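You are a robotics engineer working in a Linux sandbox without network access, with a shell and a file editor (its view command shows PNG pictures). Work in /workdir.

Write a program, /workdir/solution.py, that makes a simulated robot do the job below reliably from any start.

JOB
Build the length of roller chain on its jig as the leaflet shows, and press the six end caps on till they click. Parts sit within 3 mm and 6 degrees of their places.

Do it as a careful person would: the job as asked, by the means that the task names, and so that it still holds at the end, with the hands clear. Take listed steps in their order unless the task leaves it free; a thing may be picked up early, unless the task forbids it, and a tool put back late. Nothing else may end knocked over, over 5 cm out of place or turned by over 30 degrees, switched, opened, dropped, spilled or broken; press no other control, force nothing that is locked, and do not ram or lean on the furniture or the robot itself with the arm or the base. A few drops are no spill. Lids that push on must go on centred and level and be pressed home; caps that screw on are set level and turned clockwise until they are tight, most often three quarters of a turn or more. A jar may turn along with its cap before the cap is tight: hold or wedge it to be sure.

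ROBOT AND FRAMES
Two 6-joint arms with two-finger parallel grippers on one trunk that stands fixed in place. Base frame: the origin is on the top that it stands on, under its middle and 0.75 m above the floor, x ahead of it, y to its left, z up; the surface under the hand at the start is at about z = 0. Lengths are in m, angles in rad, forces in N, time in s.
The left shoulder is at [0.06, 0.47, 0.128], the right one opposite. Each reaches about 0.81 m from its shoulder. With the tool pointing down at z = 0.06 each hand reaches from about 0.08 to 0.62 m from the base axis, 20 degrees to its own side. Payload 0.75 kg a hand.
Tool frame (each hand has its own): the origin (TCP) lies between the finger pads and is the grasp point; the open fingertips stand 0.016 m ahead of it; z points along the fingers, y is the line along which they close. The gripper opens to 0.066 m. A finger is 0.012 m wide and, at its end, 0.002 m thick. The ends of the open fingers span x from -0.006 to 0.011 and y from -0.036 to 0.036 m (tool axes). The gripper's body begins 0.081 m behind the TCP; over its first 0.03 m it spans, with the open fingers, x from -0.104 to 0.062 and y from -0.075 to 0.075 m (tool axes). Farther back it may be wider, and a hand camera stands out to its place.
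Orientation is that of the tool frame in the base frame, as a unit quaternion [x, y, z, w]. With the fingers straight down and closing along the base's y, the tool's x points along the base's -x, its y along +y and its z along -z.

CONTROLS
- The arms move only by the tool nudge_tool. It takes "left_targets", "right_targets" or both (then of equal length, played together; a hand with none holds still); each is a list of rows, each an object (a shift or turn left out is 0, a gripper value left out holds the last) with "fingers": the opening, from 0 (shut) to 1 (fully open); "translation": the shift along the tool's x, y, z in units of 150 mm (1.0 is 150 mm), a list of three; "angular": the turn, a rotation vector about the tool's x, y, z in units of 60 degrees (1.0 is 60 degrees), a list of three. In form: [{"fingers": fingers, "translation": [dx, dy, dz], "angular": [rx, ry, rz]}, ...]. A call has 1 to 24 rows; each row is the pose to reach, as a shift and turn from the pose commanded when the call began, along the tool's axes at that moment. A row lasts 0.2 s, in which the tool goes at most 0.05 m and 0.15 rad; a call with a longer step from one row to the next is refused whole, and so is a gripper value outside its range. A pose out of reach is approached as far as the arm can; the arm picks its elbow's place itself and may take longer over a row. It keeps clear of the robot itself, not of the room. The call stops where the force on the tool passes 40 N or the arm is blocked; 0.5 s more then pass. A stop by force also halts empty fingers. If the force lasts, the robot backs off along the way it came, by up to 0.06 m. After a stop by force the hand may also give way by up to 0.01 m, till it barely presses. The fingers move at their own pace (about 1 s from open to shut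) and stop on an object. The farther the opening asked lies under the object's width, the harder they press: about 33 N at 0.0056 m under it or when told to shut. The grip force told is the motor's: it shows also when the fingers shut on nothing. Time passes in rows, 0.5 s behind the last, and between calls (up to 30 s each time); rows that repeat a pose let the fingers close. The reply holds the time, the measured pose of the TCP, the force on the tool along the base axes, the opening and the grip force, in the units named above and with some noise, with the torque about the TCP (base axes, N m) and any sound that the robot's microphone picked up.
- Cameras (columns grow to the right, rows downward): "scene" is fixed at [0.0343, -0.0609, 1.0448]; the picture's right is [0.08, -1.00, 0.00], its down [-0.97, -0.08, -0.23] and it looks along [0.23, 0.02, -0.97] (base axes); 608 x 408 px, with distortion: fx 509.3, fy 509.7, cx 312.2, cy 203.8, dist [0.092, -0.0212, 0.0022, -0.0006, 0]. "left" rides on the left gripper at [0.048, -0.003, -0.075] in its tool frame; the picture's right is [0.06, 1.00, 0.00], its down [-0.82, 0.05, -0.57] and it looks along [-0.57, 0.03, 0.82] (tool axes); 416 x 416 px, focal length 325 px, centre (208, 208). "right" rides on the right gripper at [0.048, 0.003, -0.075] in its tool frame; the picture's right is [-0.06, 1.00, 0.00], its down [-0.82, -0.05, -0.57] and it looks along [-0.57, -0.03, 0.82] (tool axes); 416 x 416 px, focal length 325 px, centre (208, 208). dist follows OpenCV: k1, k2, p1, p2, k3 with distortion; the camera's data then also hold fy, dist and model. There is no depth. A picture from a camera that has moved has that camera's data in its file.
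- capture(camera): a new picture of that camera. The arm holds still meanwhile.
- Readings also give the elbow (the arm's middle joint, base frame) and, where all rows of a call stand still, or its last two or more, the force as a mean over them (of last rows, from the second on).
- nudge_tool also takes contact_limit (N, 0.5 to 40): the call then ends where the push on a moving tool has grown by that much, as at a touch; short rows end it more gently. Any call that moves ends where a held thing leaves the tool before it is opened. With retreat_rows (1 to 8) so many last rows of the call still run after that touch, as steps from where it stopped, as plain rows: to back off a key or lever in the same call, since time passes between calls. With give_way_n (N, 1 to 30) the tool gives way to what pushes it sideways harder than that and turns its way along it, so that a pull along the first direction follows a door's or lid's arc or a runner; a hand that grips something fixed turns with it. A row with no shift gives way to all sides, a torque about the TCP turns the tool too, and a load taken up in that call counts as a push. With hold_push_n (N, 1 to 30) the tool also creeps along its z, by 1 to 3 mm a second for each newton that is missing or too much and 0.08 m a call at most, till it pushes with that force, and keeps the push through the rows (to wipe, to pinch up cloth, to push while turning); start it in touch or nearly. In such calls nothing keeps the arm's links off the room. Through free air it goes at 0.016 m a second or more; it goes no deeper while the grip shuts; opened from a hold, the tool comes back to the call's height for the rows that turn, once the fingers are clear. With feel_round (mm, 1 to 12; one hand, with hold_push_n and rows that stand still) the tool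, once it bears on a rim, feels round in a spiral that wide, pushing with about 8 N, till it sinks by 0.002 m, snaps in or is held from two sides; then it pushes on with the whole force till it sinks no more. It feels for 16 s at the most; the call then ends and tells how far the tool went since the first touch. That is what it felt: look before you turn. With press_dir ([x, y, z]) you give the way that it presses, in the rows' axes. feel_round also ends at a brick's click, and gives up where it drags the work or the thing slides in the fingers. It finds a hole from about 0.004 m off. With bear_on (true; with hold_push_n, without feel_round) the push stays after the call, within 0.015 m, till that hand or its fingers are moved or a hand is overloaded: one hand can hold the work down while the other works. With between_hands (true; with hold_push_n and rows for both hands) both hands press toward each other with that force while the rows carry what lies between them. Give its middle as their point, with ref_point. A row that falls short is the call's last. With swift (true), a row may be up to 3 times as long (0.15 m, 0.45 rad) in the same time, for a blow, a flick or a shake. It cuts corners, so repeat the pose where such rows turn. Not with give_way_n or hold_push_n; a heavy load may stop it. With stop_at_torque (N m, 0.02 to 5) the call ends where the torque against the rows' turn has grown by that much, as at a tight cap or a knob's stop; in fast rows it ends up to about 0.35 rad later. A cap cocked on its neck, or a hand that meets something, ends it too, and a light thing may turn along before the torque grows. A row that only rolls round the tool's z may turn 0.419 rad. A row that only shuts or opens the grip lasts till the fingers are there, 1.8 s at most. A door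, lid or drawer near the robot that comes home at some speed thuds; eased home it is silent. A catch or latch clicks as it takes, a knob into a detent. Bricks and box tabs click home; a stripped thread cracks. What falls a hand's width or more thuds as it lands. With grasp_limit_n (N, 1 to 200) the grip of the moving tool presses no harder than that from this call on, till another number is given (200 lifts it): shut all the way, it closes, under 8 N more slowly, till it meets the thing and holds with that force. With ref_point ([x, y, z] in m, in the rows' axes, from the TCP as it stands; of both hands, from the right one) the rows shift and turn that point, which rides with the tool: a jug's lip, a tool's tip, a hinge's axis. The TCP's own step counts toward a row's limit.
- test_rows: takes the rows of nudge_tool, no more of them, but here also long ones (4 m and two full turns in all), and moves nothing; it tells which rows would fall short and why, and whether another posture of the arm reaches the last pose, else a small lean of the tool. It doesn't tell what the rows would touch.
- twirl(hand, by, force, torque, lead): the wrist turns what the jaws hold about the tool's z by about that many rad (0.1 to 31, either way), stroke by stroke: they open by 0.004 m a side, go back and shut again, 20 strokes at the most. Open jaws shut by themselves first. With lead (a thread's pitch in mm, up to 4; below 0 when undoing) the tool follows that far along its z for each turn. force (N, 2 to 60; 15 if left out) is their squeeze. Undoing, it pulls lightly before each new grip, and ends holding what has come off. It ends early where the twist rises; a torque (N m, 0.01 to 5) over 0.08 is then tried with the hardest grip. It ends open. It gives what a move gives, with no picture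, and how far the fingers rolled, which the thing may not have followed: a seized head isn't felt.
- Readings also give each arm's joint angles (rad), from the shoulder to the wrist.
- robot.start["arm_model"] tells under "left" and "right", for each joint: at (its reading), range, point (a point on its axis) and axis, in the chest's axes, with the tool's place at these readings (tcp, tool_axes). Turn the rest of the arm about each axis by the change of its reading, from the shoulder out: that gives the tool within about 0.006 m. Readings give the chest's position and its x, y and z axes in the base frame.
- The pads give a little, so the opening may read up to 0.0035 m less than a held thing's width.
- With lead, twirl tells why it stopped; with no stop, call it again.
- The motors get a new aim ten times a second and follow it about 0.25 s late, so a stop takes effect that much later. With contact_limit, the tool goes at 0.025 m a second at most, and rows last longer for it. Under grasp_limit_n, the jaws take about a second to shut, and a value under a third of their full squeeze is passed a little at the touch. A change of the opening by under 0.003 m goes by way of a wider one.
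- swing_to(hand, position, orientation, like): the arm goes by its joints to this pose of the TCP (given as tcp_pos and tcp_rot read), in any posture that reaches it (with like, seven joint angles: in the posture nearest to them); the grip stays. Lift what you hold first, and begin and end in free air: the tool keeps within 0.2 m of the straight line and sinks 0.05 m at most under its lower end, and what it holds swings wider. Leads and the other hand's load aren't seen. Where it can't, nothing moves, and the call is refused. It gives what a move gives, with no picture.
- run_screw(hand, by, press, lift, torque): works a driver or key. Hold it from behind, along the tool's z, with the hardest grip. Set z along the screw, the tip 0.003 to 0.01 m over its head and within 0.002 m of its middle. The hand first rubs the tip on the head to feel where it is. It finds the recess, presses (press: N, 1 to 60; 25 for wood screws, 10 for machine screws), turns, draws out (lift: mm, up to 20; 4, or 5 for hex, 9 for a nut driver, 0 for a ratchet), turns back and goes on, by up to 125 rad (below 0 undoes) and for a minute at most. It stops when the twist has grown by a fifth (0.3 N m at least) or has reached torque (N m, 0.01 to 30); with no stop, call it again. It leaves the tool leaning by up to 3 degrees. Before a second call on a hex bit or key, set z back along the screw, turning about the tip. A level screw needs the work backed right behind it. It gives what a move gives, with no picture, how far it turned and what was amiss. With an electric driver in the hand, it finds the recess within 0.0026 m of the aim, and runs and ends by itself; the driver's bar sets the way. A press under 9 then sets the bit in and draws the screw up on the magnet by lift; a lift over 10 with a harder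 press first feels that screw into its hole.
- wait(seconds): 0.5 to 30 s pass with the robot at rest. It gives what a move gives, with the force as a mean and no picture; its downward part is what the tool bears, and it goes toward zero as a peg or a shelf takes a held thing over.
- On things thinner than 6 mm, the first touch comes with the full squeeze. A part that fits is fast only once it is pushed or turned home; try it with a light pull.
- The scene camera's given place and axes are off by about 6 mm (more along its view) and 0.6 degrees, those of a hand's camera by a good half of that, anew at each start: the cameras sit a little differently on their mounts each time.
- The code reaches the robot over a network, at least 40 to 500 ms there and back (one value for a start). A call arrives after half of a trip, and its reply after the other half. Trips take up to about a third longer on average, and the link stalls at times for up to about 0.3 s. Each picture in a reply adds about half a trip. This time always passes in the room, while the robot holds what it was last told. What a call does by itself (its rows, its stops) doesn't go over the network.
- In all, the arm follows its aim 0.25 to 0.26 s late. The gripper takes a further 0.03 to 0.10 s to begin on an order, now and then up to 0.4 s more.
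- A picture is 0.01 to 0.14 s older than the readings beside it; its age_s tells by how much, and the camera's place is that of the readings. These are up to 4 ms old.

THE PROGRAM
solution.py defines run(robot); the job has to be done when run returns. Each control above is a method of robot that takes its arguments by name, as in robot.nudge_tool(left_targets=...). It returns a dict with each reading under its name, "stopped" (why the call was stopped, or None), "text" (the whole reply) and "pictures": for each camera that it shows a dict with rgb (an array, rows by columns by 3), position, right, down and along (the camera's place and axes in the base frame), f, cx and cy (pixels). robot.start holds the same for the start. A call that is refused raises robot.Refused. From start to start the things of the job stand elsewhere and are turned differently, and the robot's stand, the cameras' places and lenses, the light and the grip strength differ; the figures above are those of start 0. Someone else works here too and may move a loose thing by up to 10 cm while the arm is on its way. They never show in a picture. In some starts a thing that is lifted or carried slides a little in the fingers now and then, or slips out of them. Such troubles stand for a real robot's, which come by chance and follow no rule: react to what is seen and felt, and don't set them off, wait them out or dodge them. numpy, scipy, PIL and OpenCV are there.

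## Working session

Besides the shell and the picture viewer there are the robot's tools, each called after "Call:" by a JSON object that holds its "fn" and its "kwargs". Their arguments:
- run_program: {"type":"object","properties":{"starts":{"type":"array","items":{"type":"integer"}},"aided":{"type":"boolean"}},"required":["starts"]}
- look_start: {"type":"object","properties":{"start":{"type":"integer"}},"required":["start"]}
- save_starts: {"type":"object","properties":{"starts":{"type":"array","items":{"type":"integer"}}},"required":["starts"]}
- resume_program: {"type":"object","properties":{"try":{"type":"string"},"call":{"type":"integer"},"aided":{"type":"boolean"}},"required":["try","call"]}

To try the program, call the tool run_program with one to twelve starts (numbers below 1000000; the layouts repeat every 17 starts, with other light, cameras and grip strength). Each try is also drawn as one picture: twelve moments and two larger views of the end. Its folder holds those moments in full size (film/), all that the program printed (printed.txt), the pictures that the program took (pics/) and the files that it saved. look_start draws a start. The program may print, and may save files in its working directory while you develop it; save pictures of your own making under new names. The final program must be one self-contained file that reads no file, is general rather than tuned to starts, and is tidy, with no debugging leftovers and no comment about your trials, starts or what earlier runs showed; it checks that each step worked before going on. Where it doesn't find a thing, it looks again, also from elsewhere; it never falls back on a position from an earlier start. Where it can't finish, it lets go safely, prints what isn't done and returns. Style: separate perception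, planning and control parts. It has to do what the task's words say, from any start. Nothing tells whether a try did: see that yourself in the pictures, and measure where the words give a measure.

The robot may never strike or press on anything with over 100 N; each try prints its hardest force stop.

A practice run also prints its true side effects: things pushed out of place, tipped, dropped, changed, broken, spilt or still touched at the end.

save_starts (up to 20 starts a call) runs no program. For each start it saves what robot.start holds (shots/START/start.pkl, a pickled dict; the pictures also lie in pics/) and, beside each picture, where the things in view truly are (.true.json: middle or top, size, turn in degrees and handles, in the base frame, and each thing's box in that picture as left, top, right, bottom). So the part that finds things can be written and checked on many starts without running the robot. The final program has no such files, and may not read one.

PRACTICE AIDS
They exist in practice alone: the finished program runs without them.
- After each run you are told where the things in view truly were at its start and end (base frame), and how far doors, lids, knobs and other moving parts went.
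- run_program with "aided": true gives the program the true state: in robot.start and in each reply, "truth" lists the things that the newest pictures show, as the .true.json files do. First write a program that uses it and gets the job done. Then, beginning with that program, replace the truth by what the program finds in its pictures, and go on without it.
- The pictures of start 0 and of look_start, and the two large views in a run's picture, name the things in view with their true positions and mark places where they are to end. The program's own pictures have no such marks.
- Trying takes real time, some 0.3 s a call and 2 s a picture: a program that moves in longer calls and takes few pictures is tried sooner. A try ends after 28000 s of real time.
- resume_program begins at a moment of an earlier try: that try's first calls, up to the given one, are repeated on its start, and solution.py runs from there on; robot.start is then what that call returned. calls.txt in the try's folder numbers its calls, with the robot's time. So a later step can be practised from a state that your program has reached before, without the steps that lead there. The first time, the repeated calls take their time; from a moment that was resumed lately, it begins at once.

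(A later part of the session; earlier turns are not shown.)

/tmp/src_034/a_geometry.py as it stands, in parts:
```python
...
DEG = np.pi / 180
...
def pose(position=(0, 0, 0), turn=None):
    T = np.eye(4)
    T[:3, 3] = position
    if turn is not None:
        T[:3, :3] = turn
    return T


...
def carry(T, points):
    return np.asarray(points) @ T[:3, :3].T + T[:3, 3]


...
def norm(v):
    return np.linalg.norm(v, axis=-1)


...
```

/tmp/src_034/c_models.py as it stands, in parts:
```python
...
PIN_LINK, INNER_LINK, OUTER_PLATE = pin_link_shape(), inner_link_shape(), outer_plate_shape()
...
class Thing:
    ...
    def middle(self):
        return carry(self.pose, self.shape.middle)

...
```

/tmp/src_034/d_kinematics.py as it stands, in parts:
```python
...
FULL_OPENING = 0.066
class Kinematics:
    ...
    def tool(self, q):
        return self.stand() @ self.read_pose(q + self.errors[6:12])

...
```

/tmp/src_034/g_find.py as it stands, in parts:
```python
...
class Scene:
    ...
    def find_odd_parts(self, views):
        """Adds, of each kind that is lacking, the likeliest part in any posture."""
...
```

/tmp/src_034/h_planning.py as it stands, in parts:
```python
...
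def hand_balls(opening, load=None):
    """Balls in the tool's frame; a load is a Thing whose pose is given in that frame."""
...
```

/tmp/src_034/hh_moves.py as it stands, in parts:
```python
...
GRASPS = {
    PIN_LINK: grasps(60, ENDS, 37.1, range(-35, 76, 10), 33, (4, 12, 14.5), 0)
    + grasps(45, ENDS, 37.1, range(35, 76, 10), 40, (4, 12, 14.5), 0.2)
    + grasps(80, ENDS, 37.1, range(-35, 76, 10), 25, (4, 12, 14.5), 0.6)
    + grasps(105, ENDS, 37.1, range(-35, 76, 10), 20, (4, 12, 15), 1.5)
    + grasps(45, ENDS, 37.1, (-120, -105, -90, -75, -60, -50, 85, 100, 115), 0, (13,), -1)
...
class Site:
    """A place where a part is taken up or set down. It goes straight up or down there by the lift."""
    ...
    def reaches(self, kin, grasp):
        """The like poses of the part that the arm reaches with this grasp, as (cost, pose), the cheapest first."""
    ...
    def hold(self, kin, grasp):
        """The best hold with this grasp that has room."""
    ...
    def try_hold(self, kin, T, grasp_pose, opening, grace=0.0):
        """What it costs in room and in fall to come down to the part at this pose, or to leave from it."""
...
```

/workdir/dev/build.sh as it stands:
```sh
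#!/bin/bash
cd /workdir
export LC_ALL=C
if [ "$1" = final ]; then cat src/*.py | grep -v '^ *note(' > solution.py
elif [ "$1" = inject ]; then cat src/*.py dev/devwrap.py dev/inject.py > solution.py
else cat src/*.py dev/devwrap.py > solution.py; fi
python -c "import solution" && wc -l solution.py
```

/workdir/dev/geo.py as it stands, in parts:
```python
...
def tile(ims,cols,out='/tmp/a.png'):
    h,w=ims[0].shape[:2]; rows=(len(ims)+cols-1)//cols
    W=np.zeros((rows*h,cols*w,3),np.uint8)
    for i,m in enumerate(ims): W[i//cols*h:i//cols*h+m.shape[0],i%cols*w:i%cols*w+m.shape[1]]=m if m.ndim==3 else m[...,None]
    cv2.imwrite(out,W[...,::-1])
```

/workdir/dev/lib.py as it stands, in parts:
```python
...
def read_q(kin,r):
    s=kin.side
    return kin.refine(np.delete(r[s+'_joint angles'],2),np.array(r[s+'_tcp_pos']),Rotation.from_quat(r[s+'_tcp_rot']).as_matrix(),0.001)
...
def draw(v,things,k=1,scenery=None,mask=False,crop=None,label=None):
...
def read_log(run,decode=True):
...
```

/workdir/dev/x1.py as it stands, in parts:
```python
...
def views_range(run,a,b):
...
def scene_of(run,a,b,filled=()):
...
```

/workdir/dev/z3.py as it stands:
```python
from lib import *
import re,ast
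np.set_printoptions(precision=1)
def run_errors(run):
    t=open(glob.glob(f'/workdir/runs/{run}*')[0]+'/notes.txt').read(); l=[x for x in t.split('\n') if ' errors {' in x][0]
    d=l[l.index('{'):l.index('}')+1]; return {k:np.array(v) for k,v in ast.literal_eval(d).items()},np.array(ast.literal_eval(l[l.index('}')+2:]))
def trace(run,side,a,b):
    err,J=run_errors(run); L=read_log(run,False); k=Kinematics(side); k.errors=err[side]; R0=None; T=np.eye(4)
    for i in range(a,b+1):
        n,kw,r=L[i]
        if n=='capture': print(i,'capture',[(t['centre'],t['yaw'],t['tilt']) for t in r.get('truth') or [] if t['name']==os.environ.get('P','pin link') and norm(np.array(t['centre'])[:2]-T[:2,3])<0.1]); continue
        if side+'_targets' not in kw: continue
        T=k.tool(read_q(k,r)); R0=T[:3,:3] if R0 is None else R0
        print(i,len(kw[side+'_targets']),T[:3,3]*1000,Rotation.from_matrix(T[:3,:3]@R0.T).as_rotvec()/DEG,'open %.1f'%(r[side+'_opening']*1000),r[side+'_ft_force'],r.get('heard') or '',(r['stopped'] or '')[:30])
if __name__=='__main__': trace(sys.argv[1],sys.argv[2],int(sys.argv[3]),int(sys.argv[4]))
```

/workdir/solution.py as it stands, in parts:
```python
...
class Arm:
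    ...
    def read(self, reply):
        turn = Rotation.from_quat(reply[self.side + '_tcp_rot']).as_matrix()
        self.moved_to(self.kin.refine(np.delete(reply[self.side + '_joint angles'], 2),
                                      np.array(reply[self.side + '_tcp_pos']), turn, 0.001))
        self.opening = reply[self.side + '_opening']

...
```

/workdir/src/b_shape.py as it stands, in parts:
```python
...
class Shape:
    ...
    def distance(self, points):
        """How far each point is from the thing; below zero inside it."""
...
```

```bash
cd /workdir; dev/build.sh >/dev/null; cd dev; P="inner link" python z3.py 029_start187 right 457 484 2>&1 | cut -c1-130 | awk 'NR<8 || NR%4==0'; cat > c6.py <<'EOF'
from x5 import *
from x1 import views_range
from z3 import run_errors
run='029_start187'
kins,V,sc=scene_of(run,484,557,(0,1,2))
_,W,_=views_range(run,452,460)
p=min((p for p in sc.loose if p.shape is INNER_LINK),key=lambda p:norm(p.middle[:2]-[0.217,0.082]))
print(np.round(p.pose,2),p.middle*1000)
L=read_log(run,False); k=kins[1]
for i in (461,472,483):
    T=k.tool(read_q(k,L[i][2])); b=hand_balls(L[i][2]['right_opening']); P=carry(T,b[:,:3])
    print(i,np.round(T[:3,:3].T,2).tolist(),L[i][2]['right_opening'])
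    for t in sc.things:
        d=t.distance(P)-b[:,3]
        if d.min()<0.012: print('   ',t.shape.name,np.round(t.middle*1000),'%.1f'%(d.min()*1000),b[d.argmin()]*1000)
    print('    table',(P[:,2]-b[:,3]).min()*1000,b[(P[:,2]-b[:,3]).argmin()]*1000)
tile([draw(v,[p]+sc.trays,1) for v in W],3)
EOF
python c6.py 2>&1 | tail -30 | cut -c1-200
```

```text
457 18 [217.1  72.8 201. ] [0. 0. 0.] open 65.9 [5.5, 14.7, 1.8]  
458 12 [216.6  73.1  50.6] [ 1.2 -0.  -0.3] open 65.9 [0.6, 1.5, 4.8]  
459 capture [([0.216, 0.083, 0.008], 177.0, 90)]
460 5 [215.9  72.9  32.3] [ 1.6 -0.1  0. ] open 65.9 [-1.1, -0.1, 4.0]  
461 7 [216.4  73.1  24.9] [ 1.5 -0.1  0.6] open 66.0 [-2.6, -4.7, 5.9]  
462 2 [216.4  73.1  24.9] [ 1.6 -0.1  0.5] open 66.0 [-2.3, -5.7, -0.2]  
463 2 [216.5  73.4  25.2] [ 1.5 -0.6  1. ] open 66.0 [-1.2, -3.8, 3.1]  
464 2 [216.5  73.5  25.4] [ 1.4 -0.9  1. ] open 66.0 [-1.6, -8.1, 3.6]  
468 2 [216.1  73.3  25.7] [ 0.8 -1.4  0.4] open 66.0 [-1.8, -5.9, 2.4]  
472 8 [218.2  74.1  26.2] [ 0.9 -1.7  0.2] open 66.0 [-2.8, -10.5, 10.3]  
476 2 [217.4  74.2  26.1] [ 0.5 -1.3  0.4] open 65.9 [-0.9, 0.1, 1.4]  
480 2 [217.2  72.7  25.3] [ 0.4 -0.3  0.1] open 65.9 [0.7, 1.3, 1.4]  
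[[-0.9 -0.5  0.   0.3]
 [ 0.5 -0.9 -0.  -0.2]
 [ 0.   0.   1.   0. ]
 [ 0.   0.   0.   1. ]] [ 324.6 -176.9    7.8]
461 [[0.03, 0.83, 0.56], [1.0, -0.05, 0.01], [0.04, 0.56, -0.83]] 0.066
    plate tray [205. 213.  12.] 0.4 [  6.7 -34.   15.6   1. ]
    pin link [262. -38.  84.] 4.5 [   0.    0. -165.   45.]
    table 9.87257201655034 [ -1.2 -34.   15.6   1. ]
472 [[0.02, 0.83, 0.55], [1.0, -0.06, 0.04], [0.06, 0.55, -0.83]] 0.066
    plate tray [205. 213.  12.] -0.2 [  6.7 -34.   15.6   1. ]
    pin link [262. -38.  84.] 7.5 [   0.    0. -165.   45.]
    table 10.180690304333314 [ -1.2 -34.   15.6   1. ]
483 [[0.05, 0.83, 0.55], [1.0, -0.06, 0.01], [0.04, 0.55, -0.83]] 0.066
    plate tray [205. 213.  12.] -0.2 [  6.7 -34.   15.6   1. ]
    pin link [262. -38.  84.] 5.1 [   0.    0. -165.   45.]
    table 9.895452823471686 [ -1.2 -34.   15.6   1. ]
```

View /tmp/a.png

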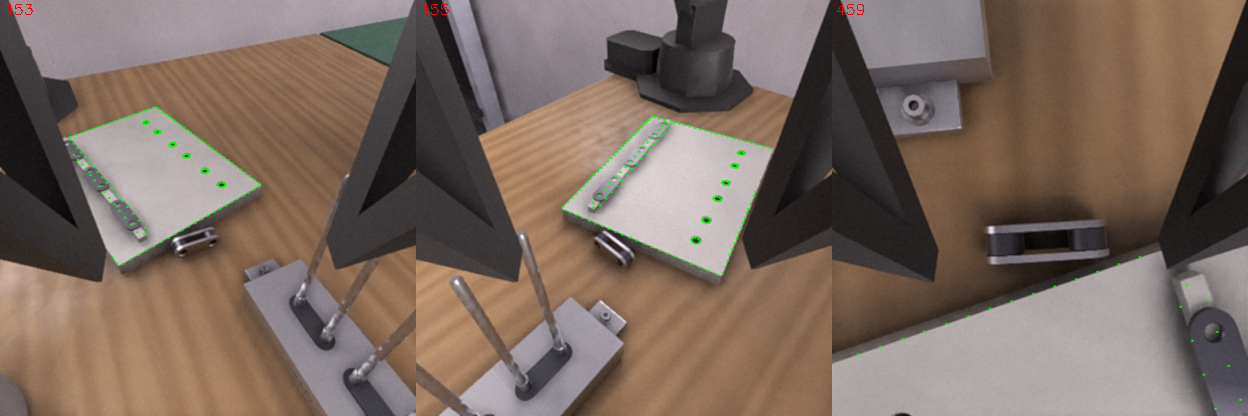

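```bash
cd /workdir/dev; cat > c7.py <<'EOF'
from x5 import *
kins,V,sc=scene_of('029_start187',484,557,(0,1,2))
sc.find_odd_parts(V)
p=min((p for p in sc.loose if p.shape is INNER_LINK),key=lambda p:norm(p.middle[:2]-[0.217,0.082])); print(p.middle*1000)
things=[t for t in sc.things if t is not p]
st=Site(INNER_LINK,p.pose,things); en=Site(INNER_LINK,sc.slots[3].pose,things,(),sc.slots[3]); out=[]
for k in kins:
  for g in GRASPS[INNER_LINK]:
    for c,T in st.reaches(k,g):
        for i,sp in enumerate(st.spares):
            o=min(g.width+sp,FULL_OPENING); h=st.try_hold(k,T,g.pose,o)
            if h.pose is None: continue
            b=hand_balls(o); b=b[b[:,2]>0]; P=carry(T@g.pose,b[:,:3])
            cl=min((t.distance(P)-b[:,3]).min() for t in things)
            out.append((g.cost+c+h.cost+0.7*i,en.hold(k,g).cost,k.side,'w%.0f o%.0f'%(g.width*1000,o*1000),round(np.arccos(-(T@g.pose)[2,2])/DEG),round(np.arccos(-g.pose[2,2])/DEG),'d%.1f'%(g.pinch[2]*1000),'h %.1f'%h.cost,'clear %.1f'%(cl*1000)))
for o in sorted(out,key=lambda o:o[0]+min(o[1],4))[:22]: print('%.1f %.1f'%o[:2],*o[2:])
EOF
python c7.py 2>&1 | tail -24 | cut -c1-200
```

```text
[217.4  81.2   8.1]
2.4 0.3 right w47 o55 25 65 d13.5 h 0.0 clear 2.7
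3.1 0.0 right w47 o65 35 55 d13.5 h 1.5 clear 1.7
2.8 0.3 right w47 o65 25 65 d13.5 h 1.1 clear 1.4
3.2 0.0 right w47 o55 35 55 d13.5 h 0.9 clear 3.0
2.7 0.6 right w47 o55 25 65 d11.5 h 0.7 clear 1.6
2.8 0.6 right w47 o51 25 65 d11.5 h 0.1 clear 2.1
3.1 0.3 right w47 o51 25 65 d13.5 h 0.0 clear 3.2
2.6 0.8 left w47 o65 35 55 d13.5 h 1.5 clear 1.7
3.5 0.0 right w47 o55 35 55 d11.5 h 1.6 clear 1.6
2.7 0.8 left w47 o55 35 55 d13.5 h 0.9 clear 3.0
3.6 0.0 right w47 o51 35 55 d11.5 h 1.0 clear 2.1
3.0 0.8 left w47 o55 35 55 d11.5 h 1.6 clear 1.6
3.9 0.0 right w47 o51 35 55 d13.5 h 0.9 clear 3.5
3.1 0.8 left w47 o51 35 55 d11.5 h 1.0 clear 2.1
3.4 0.8 left w47 o51 35 55 d13.5 h 0.9 clear 3.5
1.5 inf left w14 o22 20 90 d13.0 h 0.4 clear 0.9
1.6 inf left w14 o22 20 90 d13.0 h 0.6 clear 1.0
1.7 inf left w14 o18 20 90 d13.0 h 0.0 clear 2.4
1.7 inf left w14 o18 20 90 d13.0 h 0.0 clear 2.4
1.9 inf left w14 o18 0 90 d13.0 h 0.5 clear 1.0
2.1 inf left w14 o22 40 90 d13.0 h 0.1 clear 1.7
2.2 inf left w14 o18 0 90 d13.0 h 0.8 clear 0.7
```

```bash
cd /workdir; ls; ls dev | head -80; cmp solution.py dev/final_034.py; wc -l dev/final_034.py
```

```text
dev
pics
runs
shots
solution.py
src
start0
a2.py
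a3.py
a4.py
a5.py
b1.py
b2.py
b3.py
b4.py
b5.py
b6.py
b7.py
b8.py
b9.py
base.py
build.sh
c1.py
c2.py
c3.py
c4.py
c5.py
c6.py
c7.py
devwrap.py
e1.py
e10run.py
e11run.py
e2.py
e3.py
e4.py
e4run.py
e5run.py
e6lib.py
e6run.py
e7run.py
e8run.py
e9run.py
ends.py
ends2.py
fake.py
final_034.py
g1.py
g2.py
g3.py
g4.py
geo.py
inject.py
j1.py
j2.py
j3.py
k1.py
k2.py
k3.py
lib.py
m1.py
mont.py
nearbase.py
nt.sh
p1run.py
p2run.py
p3.py
p4.py
p5.py
plot.py
rect.py
resume.sh
rp.py
s1.py
study.py
study1.py
study2.py
study3.py
study4.py
t1.py
t2.py
t3.py
t4.py
tr.py
u1.py
u10.py
u11.py
solution.py dev/final_034.py differ: byte 60217, line 1191
2169 dev/final_034.py
```

```bash
cd /workdir; cp dev/final_034.py solution.py; cmp solution.py dev/final_034.py && python -c "import ast;ast.parse(open('solution.py').read());print('ok')"; grep -n "open(\|truth\|pickle\|imwrite\|\.save(" solution.py | head
```

```text
ok
```

Call:
{"fn": "run_program", "kwargs": {"starts": [312,313,314,315,316,317,318,319,320,321,322,323], "aided": false}}

```text
start 312: the program ran to its end; ended at 2204 s after 1032 calls; force stops 0; side effects: none; picture: runs/035_start312/film.png
truly, at the start (base frame, m): pin link middle [0.45, 0.284, 0.073], turned 22.0 degrees; outer plate middle [0.217, 0.3, 0.025], turned -90.0 degrees; pin link middle [0.103, 0.225, 0.073], turned -126.0 degrees; outer plate middle [0.217, 0.23, 0.025], turned -90.0 degrees; pin link middle [0.394, -0.103, 0.073], turned 129.0 degrees; outer plate middle [0.217, 0.16, 0.025], turned -90.0 degrees; inner link middle [0.225, 0.084, 0.007], turned -150.0 degrees; inner link middle [0.152, 0.311, 0.007], turned 33.0 degrees; conveyor roller middle [0.292, -0.25, 0.07], turned -101.0 degrees; conveyor roller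 middle [0.28, -0.314, 0.07], turned -101.0 degrees; conveyor roller middle [0.267, -0.378, 0.07], turned -101.0 degrees; conveyor roller middle [0.351, -0.262, 0.07], turned -101.0 degrees; conveyor roller middle [0.338, -0.325, 0.07], turned -101.0 degrees; conveyor roller middle [0.326, -0.389, 0.07], turned -101.0 degrees; end cap middle [0.191, -0.231, 0.023], turned -101.0 degrees; end cap middle [0.179, -0.295, 0.023], turned -101.0 degrees
truly, at the end (base frame, m): pin link middle [0.26, 0.014, 0.084], turned 90.0 degrees; outer plate middle [0.26, 0.014, 0.037], turned 90.0 degrees; pin link middle [0.26, -0.05, 0.084], turned -90.0 degrees; outer plate middle [0.26, -0.05, 0.037], turned 90.0 degrees; pin link middle [0.26, -0.113, 0.084], turned 90.0 degrees; outer plate middle [0.26, -0.113, 0.037], turned -90.0 degrees; inner link middle [0.26, -0.082, 0.029], turned -90.0 degrees; inner link middle [0.26, -0.018, 0.029], turned -90.0 degrees; conveyor roller middle [0.26, 0.03, 0.092], turned 102.0 degrees; conveyor roller middle [0.26, -0.034, 0.092], turned 56.0 degrees; conveyor roller middle [0.261, -0.098, 0.092], turned 76.0 degrees; conveyor roller middle [0.261, -0.002, 0.092], turned -79.0 degrees; conveyor roller middle [0.261, -0.066, 0.092], turned -98.0 degrees; conveyor roller middle [0.26, -0.129, 0.092], turned 128.0 degrees; end cap middle [0.26, 0.03, 0.154], turned -58.0 degrees; end cap middle [0.26, -0.034, 0.154], turned -168.0 degrees
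Setback: stopped on the way up
The chain is built.

start 313: the program ran to its end; ended at 2038 s after 1014 calls; force stops 0; side effects: none; picture: runs/035_start313/film.png
truly, at the start (base frame, m): pin link middle [0.295, 0.124, 0.073], turned 126.0 degrees; outer plate middle [0.161, 0.362, 0.025], turned -77.0 degrees; pin link middle [0.397, 0.005, 0.073], turned -59.0 degrees; outer plate middle [0.177, 0.293, 0.025], turned -77.0 degrees; pin link middle [0.389, 0.163, 0.073], turned 57.0 degrees; outer plate middle [0.193, 0.225, 0.025], turned -77.0 degrees; inner link middle [0.399, 0.289, 0.007], turned -143.0 degrees; inner link middle [0.226, 0.371, 0.023], turned -136.0 degrees; conveyor roller middle [0.277, -0.226, 0.07], turned -92.0 degrees; conveyor roller middle [0.275, -0.291, 0.07], turned -92.0 degrees; conveyor roller middle [0.273, -0.356, 0.07], turned -92.0 degrees; conveyor roller middle [0.337, -0.228, 0.07], turned -92.0 degrees; conveyor roller middle [0.335, -0.293, 0.07], turned -92.0 degrees; conveyor roller middle [0.333, -0.358, 0.07], turned -92.0 degrees; end cap middle [0.175, -0.223, 0.023], turned -92.0 degrees; end cap middle [0.173, -0.288, 0.023], turned -92.0 degrees
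truly, at the end (base frame, m): pin link middle [0.26, 0.0, 0.084], turned -90.0 degrees; outer plate middle [0.26, 0.064, 0.037], turned 90.0 degrees; pin link middle [0.26, -0.063, 0.084], turned -90.0 degrees; outer plate middle [0.26, 0.0, 0.037], turned -90.0 degrees; pin link middle [0.26, 0.064, 0.084], turned 90.0 degrees; outer plate middle [0.26, -0.064, 0.037], turned -91.0 degrees; inner link middle [0.26, -0.032, 0.029], turned 90.0 degrees; inner link middle [0.26, 0.032, 0.029], turned -90.0 degrees; conveyor roller middle [0.26, 0.08, 0.092], turned 45.0 degrees; conveyor roller middle [0.26, 0.016, 0.092], turned -89.0 degrees; conveyor roller middle [0.26, -0.047, 0.092], turned 67.0 degrees; conveyor roller middle [0.26, 0.048, 0.092], turned -121.0 degrees; conveyor roller middle [0.26, -0.015, 0.092], turned -147.0 degrees; conveyor roller middle [0.261, -0.079, 0.092], turned 64.0 degrees; end cap middle [0.26, 0.08, 0.154], turned 58.0 degrees; end cap middle [0.26, 0.016, 0.154], turned 0.0 degrees
Setback: the outer plate is not as it seemed
The chain is built.

start 314: the program ran to its end; ended at 2462 s after 1245 calls; force stops 0; side effects: none; picture: runs/035_start314/film.png
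truly, at the start (base frame, m): pin link middle [0.187, 0.262, 0.073], turned 42.0 degrees; outer plate middle [0.216, 0.493, 0.025], turned -88.0 degrees; pin link middle [0.231, 0.48, 0.031], turned -83.0 degrees; outer plate middle [0.224, 0.422, 0.025], turned -88.0 degrees; pin link middle [0.153, 0.148, 0.073], turned 53.0 degrees; outer plate middle [0.226, 0.352, 0.025], turned -88.0 degrees; inner link middle [0.283, 0.356, 0.023], turned 19.0 degrees; inner link middle [0.407, 0.206, 0.007], turned 120.0 degrees; conveyor roller middle [0.219, -0.122, 0.07], turned -100.0 degrees; conveyor roller middle [0.207, -0.186, 0.07], turned -100.0 degrees; conveyor roller middle [0.196, -0.25, 0.07], turned -100.0 degrees; conveyor roller middle [0.278, -0.133, 0.07], turned -100.0 degrees; conveyor roller middle [0.266, -0.197, 0.07], turned -100.0 degrees; conveyor roller middle [0.255, -0.261, 0.07], turned -100.0 degrees; end cap middle [0.119, -0.104, 0.023], turned -100.0 degrees; end cap middle [0.107, -0.168, 0.023], turned -100.0 degrees
truly, at the end (base frame, m): pin link middle [0.26, 0.1, 0.084], turned -89.0 degrees; outer plate middle [0.26, 0.037, 0.037], turned 90.0 degrees; pin link middle [0.26, 0.163, 0.084], turned 89.0 degrees; outer plate middle [0.26, 0.163, 0.037], turned -90.0 degrees; pin link middle [0.26, 0.037, 0.084], turned 90.0 degrees; outer plate middle [0.26, 0.1, 0.037], turned 91.0 degrees; inner link middle [0.26, 0.132, 0.029], turned -90.0 degrees; inner link middle [0.26, 0.069, 0.029], turned -90.0 degrees; conveyor roller middle [0.26, 0.18, 0.092], turned 144.0 degrees; conveyor roller middle [0.26, 0.116, 0.092], turned -97.0 degrees; conveyor roller middle [0.26, 0.052, 0.092], turned 103.0 degrees; conveyor roller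 middle [0.26, 0.147, 0.092], turned -142.0 degrees; conveyor roller middle [0.26, 0.084, 0.092], turned 69.0 degrees; conveyor roller middle [0.26, 0.021, 0.092], turned 117.0 degrees; end cap middle [0.26, 0.179, 0.154], turned -66.0 degrees; end cap middle [0.26, 0.116, 0.154], turned -104.0 degrees
Setback: something has moved: outer plate
Setback: the fingers did not close on the outer plate
The chain is built.

start 315: the program ran to its end; ended at 2024 s after 973 calls; force stops 0; side effects: none; picture: runs/035_start315/film.png
truly, at the start (base frame, m): pin link middle [0.195, 0.077, 0.073], turned 118.0 degrees; outer plate middle [0.224, 0.403, 0.025], turned -95.0 degrees; pin link middle [0.35, -0.01, 0.073], turned -9.0 degrees; outer plate middle [0.217, 0.333, 0.025], turned -95.0 degrees; pin link middle [0.423, 0.33, 0.073], turned 104.0 degrees; outer plate middle [0.211, 0.263, 0.025], turned -95.0 degrees; inner link middle [0.133, 0.368, 0.007], turned 175.0 degrees; inner link middle [0.361, 0.408, 0.023], turned -44.0 degrees; conveyor roller middle [0.283, -0.208, 0.07], turned -89.0 degrees; conveyor roller middle [0.284, -0.273, 0.07], turned -89.0 degrees; conveyor roller middle [0.286, -0.338, 0.07], turned -89.0 degrees; conveyor roller middle [0.343, -0.206, 0.07], turned -89.0 degrees; conveyor roller middle [0.344, -0.271, 0.07], turned -89.0 degrees; conveyor roller middle [0.346, -0.336, 0.07], turned -89.0 degrees; end cap middle [0.181, -0.211, 0.023], turned -89.0 degrees; end cap middle [0.182, -0.276, 0.023], turned -89.0 degrees
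truly, at the end (base frame, m): pin link middle [0.26, 0.0, 0.084], turned 90.0 degrees; outer plate middle [0.26, 0.064, 0.037], turned 90.0 degrees; pin link middle [0.26, -0.063, 0.084], turned 90.0 degrees; outer plate middle [0.26, 0.0, 0.037], turned -90.0 degrees; pin link middle [0.26, 0.064, 0.084], turned 90.0 degrees; outer plate middle [0.26, -0.063, 0.037], turned -90.0 degrees; inner link middle [0.26, -0.031, 0.029], turned -90.0 degrees; inner link middle [0.26, 0.032, 0.029], turned -90.0 degrees; conveyor roller middle [0.26, 0.048, 0.092], turned 19.0 degrees; conveyor roller middle [0.26, -0.015, 0.092], turned -173.0 degrees; conveyor roller middle [0.26, -0.079, 0.092], turned -39.0 degrees; conveyor roller middle [0.26, 0.08, 0.092], turned -2.0 degrees; conveyor roller middle [0.26, 0.016, 0.092], turned -177.0 degrees; conveyor roller middle [0.261, -0.047, 0.092], turned -55.0 degrees; end cap middle [0.26, 0.048, 0.154], turned -145.0 degrees; end cap middle [0.26, -0.016, 0.154], turned -92.0 degrees
The chain is built.

start 316: the program ran to its end; ended at 2021 s after 1088 calls; force stops 0; side effects: none; picture: runs/035_start316/film.png
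truly, at the start (base frame, m): pin link middle [0.38, 0.145, 0.073], turned -80.0 degrees; outer plate middle [0.206, 0.423, 0.025], turned -92.0 degrees; pin link middle [0.357, 0.01, 0.073], turned 84.0 degrees; outer plate middle [0.203, 0.353, 0.025], turned -92.0 degrees; pin link middle [0.397, 0.409, 0.073], turned -178.0 degrees; outer plate middle [0.2, 0.283, 0.025], turned -92.0 degrees; inner link middle [0.192, 0.026, 0.007], turned 85.0 degrees; conveyor roller middle [0.26, -0.17, 0.07], turned -87.0 degrees; conveyor roller middle [0.263, -0.234, 0.07], turned -87.0 degrees; conveyor roller middle [0.267, -0.299, 0.07], turned -87.0 degrees; conveyor roller middle [0.319, -0.166, 0.07], turned -87.0 degrees; conveyor roller middle [0.323, -0.231, 0.07], turned -87.0 degrees; conveyor roller middle [0.327, -0.296, 0.07], turned -87.0 degrees; end cap middle [0.158, -0.176, 0.023], turned -87.0 degrees; end cap middle [0.162, -0.241, 0.023], turned -87.0 degrees; end cap middle [0.166, -0.305, 0.023], turned -87.0 degrees
truly, at the end (base frame, m): pin link middle [0.26, 0.05, 0.084], turned 90.0 degrees; outer plate middle [0.26, 0.114, 0.037], turned 90.0 degrees; pin link middle [0.26, -0.013, 0.084], turned -90.0 degrees; outer plate middle [0.26, 0.05, 0.037], turned 90.0 degrees; pin link middle [0.26, 0.114, 0.084], turned -90.0 degrees; outer plate middle [0.26, -0.013, 0.037], turned -90.0 degrees; inner link middle [0.26, 0.082, 0.029], turned -90.0 degrees; inner link middle [0.26, 0.019, 0.029], turned 90.0 degrees; conveyor roller middle [0.26, 0.098, 0.092], turned -125.0 degrees; conveyor roller middle [0.26, 0.034, 0.092], turned -111.0 degrees; conveyor roller middle [0.26, -0.029, 0.092], turned -143.0 degrees; conveyor roller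 middle [0.26, 0.13, 0.092], turned -157.0 degrees; conveyor roller middle [0.26, 0.066, 0.092], turned -101.0 degrees; conveyor roller middle [0.26, 0.003, 0.092], turned -115.0 degrees; end cap middle [0.26, 0.098, 0.154], turned -38.0 degrees; end cap middle [0.26, 0.034, 0.154], turned -171.0 degrees
Setback: the pin link lies badly in the fingers
The chain is built.

start 317: the program ran to its end; ended at 3294 s after 1604 calls; force stops 0; side effects: none; picture: runs/035_start317/film.png
truly, at the start (base frame, m): pin link middle [0.408, 0.088, 0.073], turned 99.0 degrees; outer plate middle [0.217, 0.35, 0.025], turned -90.0 degrees; pin link middle [0.077, 0.299, 0.073], turned -71.0 degrees; pin link middle [0.344, 0.093, 0.073], turned -7.0 degrees; inner link middle [0.389, 0.218, 0.014], turned 169.0 degrees; inner link middle [0.374, 0.436, 0.007], turned -177.0 degrees; conveyor roller middle [0.315, -0.241, 0.07], turned -93.0 degrees; conveyor roller middle [0.312, -0.306, 0.07], turned -93.0 degrees; conveyor roller middle [0.308, -0.371, 0.07], turned -93.0 degrees; conveyor roller middle [0.375, -0.244, 0.07], turned -93.0 degrees; conveyor roller middle [0.371, -0.309, 0.07], turned -93.0 degrees; conveyor roller middle [0.368, -0.374, 0.07], turned -93.0 degrees; end cap middle [0.227, -0.148, 0.007], turned -134.0 degrees; end cap middle [0.21, -0.301, 0.023], turned -93.0 degrees; end cap middle [0.206, -0.366, 0.023], turned -93.0 degrees; end cap middle [0.26, -0.238, 0.023], turned -93.0 degrees
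truly, at the end (base frame, m): pin link middle [0.26, -0.063, 0.084], turned 90.0 degrees; outer plate middle [0.26, 0.064, 0.037], turned 90.0 degrees; pin link middle [0.26, 0.064, 0.084], turned -90.0 degrees; outer plate middle [0.26, 0.0, 0.037], turned 90.0 degrees; pin link middle [0.26, 0.0, 0.084], turned 90.0 degrees; outer plate middle [0.26, -0.063, 0.037], turned -90.0 degrees; inner link middle [0.26, -0.031, 0.029], turned 90.0 degrees; inner link middle [0.26, 0.032, 0.029], turned -90.0 degrees; conveyor roller middle [0.26, 0.08, 0.092], turned 173.0 degrees; conveyor roller middle [0.26, 0.016, 0.092], turned 89.0 degrees; conveyor roller middle [0.26, -0.048, 0.092], turned -135.0 degrees; conveyor roller middle [0.26, 0.048, 0.092], turned 108.0 degrees; conveyor roller middle [0.26, -0.015, 0.092], turned -111.0 degrees; conveyor roller middle [0.26, -0.08, 0.092], turned -6.0 degrees; end cap middle [0.26, 0.08, 0.154], turned -67.0 degrees; end cap middle [0.26, 0.016, 0.154], turned 54.0 degrees
Setback: something has moved: inner link
Setback: something has moved: outer plate
Setback: no outer plate is found within reach
Setback: the outer plate is not as it seemed
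Setback: the outer plate lies badly in the fingers
Setback: the end cap is not as it seemed
The chain is built.

start 318: the program ran to its end; ended at 1786 s after 954 calls; force stops 0; side effects: none; picture: runs/035_start318/film.png
truly, at the start (base frame, m): pin link middle [0.361, 0.375, 0.073], turned -162.0 degrees; outer plate middle [0.166, 0.277, 0.025], turned -86.0 degrees; pin link middle [0.362, 0.01, 0.073], turned -62.0 degrees; outer plate middle [0.17, 0.208, 0.025], turned -86.0 degrees; pin link middle [0.212, -0.175, 0.073], turned 67.0 degrees; outer plate middle [0.174, 0.138, 0.025], turned -86.0 degrees; inner link middle [0.307, 0.082, 0.007], turned 159.0 degrees; inner link middle [0.114, 0.247, 0.007], turned -41.0 degrees; conveyor roller middle [0.299, -0.293, 0.07], turned -83.0 degrees; conveyor roller middle [0.307, -0.357, 0.07], turned -83.0 degrees; conveyor roller middle [0.314, -0.422, 0.07], turned -83.0 degrees; conveyor roller middle [0.359, -0.286, 0.07], turned -83.0 degrees; conveyor roller middle [0.366, -0.351, 0.07], turned -83.0 degrees; conveyor roller middle [0.374, -0.415, 0.07], turned -83.0 degrees; end cap middle [0.198, -0.305, 0.023], turned -83.0 degrees; end cap middle [0.206, -0.369, 0.023], turned -83.0 degrees
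truly, at the end (base frame, m): pin link middle [0.26, -0.036, 0.084], turned 90.0 degrees; outer plate middle [0.26, -0.036, 0.037], turned 90.0 degrees; pin link middle [0.26, -0.163, 0.084], turned 90.0 degrees; outer plate middle [0.26, -0.099, 0.037], turned 90.0 degrees; pin link middle [0.26, -0.1, 0.084], turned 90.0 degrees; outer plate middle [0.26, -0.163, 0.037], turned -90.0 degrees; inner link middle [0.26, -0.131, 0.029], turned -90.0 degrees; inner link middle [0.26, -0.068, 0.029], turned 90.0 degrees; conveyor roller middle [0.261, -0.052, 0.092], turned 72.0 degrees; conveyor roller middle [0.261, -0.116, 0.092], turned -88.0 degrees; conveyor roller middle [0.26, -0.179, 0.092], turned 102.0 degrees; conveyor roller middle [0.26, -0.021, 0.092], turned 35.0 degrees; conveyor roller middle [0.26, -0.084, 0.092], turned -124.0 degrees; conveyor roller middle [0.26, -0.147, 0.092], turned 95.0 degrees; end cap middle [0.26, -0.052, 0.154], turned 168.0 degrees; end cap middle [0.26, -0.116, 0.154], turned 32.0 degrees
The chain is built.

start 319: the program ran to its end; ended at 2076 s after 970 calls; force stops 0; side effects: none; picture: runs/035_start319/film.png
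truly, at the start (base frame, m): pin link middle [0.39, 0.092, 0.073], turned 16.0 degrees; outer plate middle [0.105, 0.254, 0.025], turned -71.0 degrees; pin link middle [0.4, 0.311, 0.073], turned 149.0 degrees; outer plate middle [0.128, 0.188, 0.025], turned -71.0 degrees; pin link middle [0.355, -0.158, 0.073], turned -2.0 degrees; outer plate middle [0.152, 0.122, 0.025], turned -71.0 degrees; inner link middle [0.391, 0.24, 0.007], turned -58.0 degrees; inner link middle [0.327, 0.009, 0.007], turned -100.0 degrees; conveyor roller middle [0.311, -0.306, 0.07], turned -108.0 degrees; conveyor roller middle [0.291, -0.368, 0.07], turned -108.0 degrees; conveyor roller middle [0.27, -0.429, 0.07], turned -108.0 degrees; conveyor roller middle [0.368, -0.324, 0.07], turned -108.0 degrees; conveyor roller middle [0.348, -0.386, 0.07], turned -108.0 degrees; conveyor roller middle [0.328, -0.448, 0.07], turned -108.0 degrees; end cap middle [0.214, -0.274, 0.023], turned -108.0 degrees; end cap middle [0.194, -0.336, 0.023], turned -108.0 degrees
truly, at the end (base frame, m): pin link middle [0.26, -0.1, 0.084], turned -90.0 degrees; outer plate middle [0.26, -0.036, 0.037], turned 90.0 degrees; pin link middle [0.26, -0.036, 0.084], turned -90.0 degrees; outer plate middle [0.26, -0.1, 0.037], turned 90.0 degrees; pin link middle [0.26, -0.163, 0.084], turned -90.0 degrees; outer plate middle [0.26, -0.163, 0.037], turned -90.0 degrees; inner link middle [0.26, -0.068, 0.029], turned -90.0 degrees; inner link middle [0.26, -0.132, 0.029], turned 90.0 degrees; conveyor roller middle [0.26, -0.021, 0.092], turned -130.0 degrees; conveyor roller middle [0.26, -0.085, 0.092], turned 7.0 degrees; conveyor roller middle [0.26, -0.147, 0.092], turned 163.0 degrees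; conveyor roller middle [0.26, -0.052, 0.092], turned -84.0 degrees; conveyor roller middle [0.26, -0.116, 0.092], turned 160.0 degrees; conveyor roller middle [0.26, -0.18, 0.092], turned 163.0 degrees; end cap middle [0.26, -0.02, 0.154], turned 164.0 degrees; end cap middle [0.26, -0.084, 0.154], turned 164.0 degrees
The chain is built.

start 320: the program ran to its end; ended at 2023 s after 1059 calls; force stops 0; side effects: none; picture: runs/035_start320/film.png
truly, at the start (base frame, m): outer plate middle [0.217, 0.45, 0.025], turned -90.0 degrees; pin link middle [0.383, 0.129, 0.073], turned 78.0 degrees; outer plate middle [0.217, 0.38, 0.025], turned -90.0 degrees; outer plate middle [0.217, 0.31, 0.025], turned -90.0 degrees; inner link middle [0.319, 0.531, 0.007], turned 133.0 degrees; conveyor roller middle [0.312, -0.151, 0.07], turned -85.0 degrees; conveyor roller middle [0.317, -0.215, 0.07], turned -85.0 degrees; conveyor roller middle [0.323, -0.28, 0.07], turned -85.0 degrees; conveyor roller middle [0.371, -0.146, 0.07], turned -85.0 degrees; conveyor roller middle [0.377, -0.21, 0.07], turned -85.0 degrees; conveyor roller middle [0.383, -0.275, 0.07], turned -85.0 degrees; end cap middle [0.21, -0.159, 0.023], turned -85.0 degrees; end cap middle [0.216, -0.224, 0.023], turned -85.0 degrees; end cap middle [0.221, -0.289, 0.023], turned -85.0 degrees; end cap middle [0.257, -0.155, 0.023], turned -85.0 degrees; end cap middle [0.262, -0.22, 0.023], turned -85.0 degrees
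truly, at the end (base frame, m): pin link middle [0.26, 0.164, 0.084], turned 90.0 degrees; outer plate middle [0.26, 0.163, 0.037], turned 90.0 degrees; pin link middle [0.26, 0.037, 0.084], turned 90.0 degrees; outer plate middle [0.26, 0.1, 0.037], turned 90.0 degrees; pin link middle [0.26, 0.1, 0.084], turned -90.0 degrees; outer plate middle [0.26, 0.037, 0.037], turned -90.0 degrees; inner link middle [0.26, 0.068, 0.029], turned -90.0 degrees; inner link middle [0.26, 0.132, 0.029], turned -89.0 degrees; conveyor roller middle [0.26, 0.148, 0.092], turned -87.0 degrees; conveyor roller middle [0.26, 0.084, 0.092], turned -91.0 degrees; conveyor roller middle [0.26, 0.021, 0.092], turned -85.0 degrees; conveyor roller middle [0.26, 0.18, 0.092], turned -156.0 degrees; conveyor roller middle [0.26, 0.116, 0.092], turned 98.0 degrees; conveyor roller middle [0.261, 0.052, 0.092], turned -81.0 degrees; end cap middle [0.26, 0.148, 0.154], turned -89.0 degrees; end cap middle [0.26, 0.084, 0.154], turned -133.0 degrees
Setback: the end cap is not as it seemed
The chain is built.

start 321: the program ran to its end; ended at 1782 s after 956 calls; force stops 0; side effects: none; picture: runs/035_start321/film.png
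truly, at the start (base frame, m): pin link middle [0.304, 0.424, 0.073], turned -121.0 degrees; outer plate middle [0.212, 0.33, 0.025], turned -90.0 degrees; pin link middle [0.394, -0.019, 0.073], turned -142.0 degrees; outer plate middle [0.211, 0.26, 0.025], turned -90.0 degrees; pin link middle [0.406, 0.313, 0.073], turned -51.0 degrees; outer plate middle [0.211, 0.19, 0.025], turned -90.0 degrees; inner link middle [0.195, 0.028, 0.007], turned -62.0 degrees; inner link middle [0.31, -0.013, 0.007], turned 92.0 degrees; conveyor roller middle [0.303, -0.267, 0.07], turned -106.0 degrees; conveyor roller middle [0.285, -0.329, 0.07], turned -106.0 degrees; conveyor roller middle [0.267, -0.392, 0.07], turned -106.0 degrees; conveyor roller middle [0.36, -0.283, 0.07], turned -106.0 degrees; conveyor roller middle [0.343, -0.345, 0.07], turned -106.0 degrees; conveyor roller middle [0.325, -0.408, 0.07], turned -106.0 degrees; end cap middle [0.205, -0.239, 0.023], turned -106.0 degrees; end cap middle [0.187, -0.301, 0.023], turned -106.0 degrees
truly, at the end (base frame, m): pin link middle [0.26, 0.064, 0.084], turned -90.0 degrees; outer plate middle [0.26, 0.064, 0.037], turned 90.0 degrees; pin link middle [0.26, -0.063, 0.084], turned -90.0 degrees; outer plate middle [0.26, 0.001, 0.037], turned -90.0 degrees; pin link middle [0.26, 0.0, 0.084], turned -90.0 degrees; outer plate middle [0.26, -0.063, 0.037], turned 90.0 degrees; inner link middle [0.26, 0.032, 0.029], turned -90.0 degrees; inner link middle [0.26, -0.031, 0.029], turned -90.0 degrees; conveyor roller middle [0.26, 0.08, 0.092], turned 19.0 degrees; conveyor roller middle [0.26, 0.016, 0.092], turned -174.0 degrees; conveyor roller middle [0.26, -0.047, 0.092], turned -112.0 degrees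; conveyor roller middle [0.26, 0.048, 0.092], turned 52.0 degrees; conveyor roller middle [0.26, -0.016, 0.092], turned -111.0 degrees; conveyor roller middle [0.26, -0.079, 0.092], turned 50.0 degrees; end cap middle [0.26, 0.08, 0.154], turned -40.0 degrees; end cap middle [0.26, 0.016, 0.154], turned 23.0 degrees
The chain is built.

start 322: the program ran to its end; ended at 2184 s after 1046 calls; force stops 0; side effects: none; picture: runs/035_start322/film.png
truly, at the start (base frame, m): pin link middle [0.099, 0.184, 0.073], turned -146.0 degrees; outer plate middle [0.202, 0.28, 0.025], turned -89.0 degrees; pin link middle [0.409, 0.001, 0.073], turned 141.0 degrees; outer plate middle [0.202, 0.21, 0.025], turned -89.0 degrees; pin link middle [0.416, 0.225, 0.073], turned -63.0 degrees; outer plate middle [0.203, 0.14, 0.025], turned -89.0 degrees; inner link middle [0.191, 0.346, 0.007], turned 146.0 degrees; inner link middle [0.149, -0.118, 0.007], turned 25.0 degrees; conveyor roller middle [0.272, -0.329, 0.07], turned -68.0 degrees; conveyor roller middle [0.297, -0.389, 0.07], turned -68.0 degrees; conveyor roller middle [0.322, -0.449, 0.07], turned -68.0 degrees; conveyor roller middle [0.328, -0.306, 0.07], turned -68.0 degrees; conveyor roller middle [0.352, -0.366, 0.07], turned -68.0 degrees; conveyor roller middle [0.377, -0.426, 0.07], turned -68.0 degrees; end cap middle [0.178, -0.368, 0.023], turned -68.0 degrees; end cap middle [0.203, -0.428, 0.023], turned -68.0 degrees
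truly, at the end (base frame, m): outer plate middle [0.26, -0.037, 0.037], turned 90.0 degrees; pin link middle [0.26, -0.163, 0.084], turned -90.0 degrees; outer plate middle [0.26, -0.1, 0.037], turned 89.0 degrees; pin link middle [0.26, -0.037, 0.084], turned -90.0 degrees; outer plate middle [0.26, -0.163, 0.037], turned -90.0 degrees; inner link middle [0.26, -0.068, 0.029], turned -90.0 degrees; inner link middle [0.26, -0.132, 0.029], turned 90.0 degrees; conveyor roller middle [0.26, -0.053, 0.092], turned -19.0 degrees; conveyor roller middle [0.26, -0.116, 0.092], turned -5.0 degrees; conveyor roller middle [0.261, -0.179, 0.092], turned 69.0 degrees; conveyor roller middle [0.26, -0.021, 0.092], turned -51.0 degrees; conveyor roller middle [0.261, -0.084, 0.092], turned 141.0 degrees; conveyor roller middle [0.26, -0.147, 0.092], turned 133.0 degrees; end cap middle [0.26, -0.021, 0.154], turned 99.0 degrees; end cap middle [0.26, -0.116, 0.154], turned -157.0 degrees; end cap middle [0.26, -0.179, 0.154], turned -25.0 degrees
Setback: the end cap is not as it seemed
The chain is built.

start 323: the program ran to its end; ended at 406 s after 197 calls; force stops 0; side effects: none; picture: runs/035_start323/film.png
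truly, at the start (base frame, m): pin link middle [0.425, 0.288, 0.073], turned -9.0 degrees; outer plate middle [0.132, 0.271, 0.025], turned -78.0 degrees; pin link middle [0.433, 0.144, 0.073], turned 50.0 degrees; outer plate middle [0.146, 0.202, 0.025], turned -78.0 degrees; pin link middle [0.374, -0.101, 0.073], turned 12.0 degrees; outer plate middle [0.161, 0.134, 0.025], turned -78.0 degrees; inner link middle [0.216, 0.083, 0.008], turned 177.0 degrees; inner link middle [0.323, -0.176, 0.007], turned -31.0 degrees; conveyor roller middle [0.273, -0.332, 0.07], turned -75.0 degrees; conveyor roller middle [0.29, -0.395, 0.07], turned -75.0 degrees; conveyor roller middle [0.307, -0.457, 0.07], turned -75.0 degrees; conveyor roller middle [0.331, -0.316, 0.07], turned -75.0 degrees; conveyor roller middle [0.348, -0.379, 0.07], turned -75.0 degrees; conveyor roller middle [0.365, -0.442, 0.07], turned -75.0 degrees; end cap middle [0.175, -0.358, 0.023], turned -75.0 degrees; end cap middle [0.192, -0.421, 0.023], turned -75.0 degrees
truly, at the end (base frame, m): pin link middle [0.425, 0.288, 0.073], turned -9.0 degrees; outer plate middle [0.132, 0.271, 0.025], turned -78.0 degrees; pin link middle [0.433, 0.144, 0.073], turned 50.0 degrees; outer plate middle [0.146, 0.202, 0.025], turned -78.0 degrees; pin link middle [0.374, -0.101, 0.073], turned 12.0 degrees; outer plate middle [0.161, 0.134, 0.025], turned -78.0 degrees; inner link middle [0.216, 0.083, 0.008], turned 177.0 degrees; inner link middle [0.323, -0.176, 0.007], turned -31.0 degrees; conveyor roller middle [0.273, -0.332, 0.07], turned -75.0 degrees; conveyor roller middle [0.29, -0.395, 0.07], turned -75.0 degrees; conveyor roller middle [0.307, -0.457, 0.07], turned -75.0 degrees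; conveyor roller middle [0.331, -0.316, 0.07], turned -75.0 degrees; conveyor roller middle [0.348, -0.379, 0.07], turned -75.0 degrees; conveyor roller middle [0.365, -0.442, 0.07], turned -75.0 degrees; end cap middle [0.175, -0.358, 0.023], turned -75.0 degrees; end cap middle [0.192, -0.421, 0.023], turned -75.0 degrees
Setback: stopped on the way
Setback: stopped on the way
Setback: stopped on the way
Setback: stopped on the way
Setback: stopped on the way
Setback: stopped on the way
Setback: stopped on the way
Setback: stopped on the way
Setback: stopped on the way
Not done: pin link 1, pin link 2, pin link 3, inner link 1, inner link 2, outer plate 1, outer plate 2, outer plate 3, roller 1, roller 2, roller 3, roller 4, roller 5, roller 6, end cap 1, end cap 2, end cap 3, end cap 4, end cap 5, end cap 6
```

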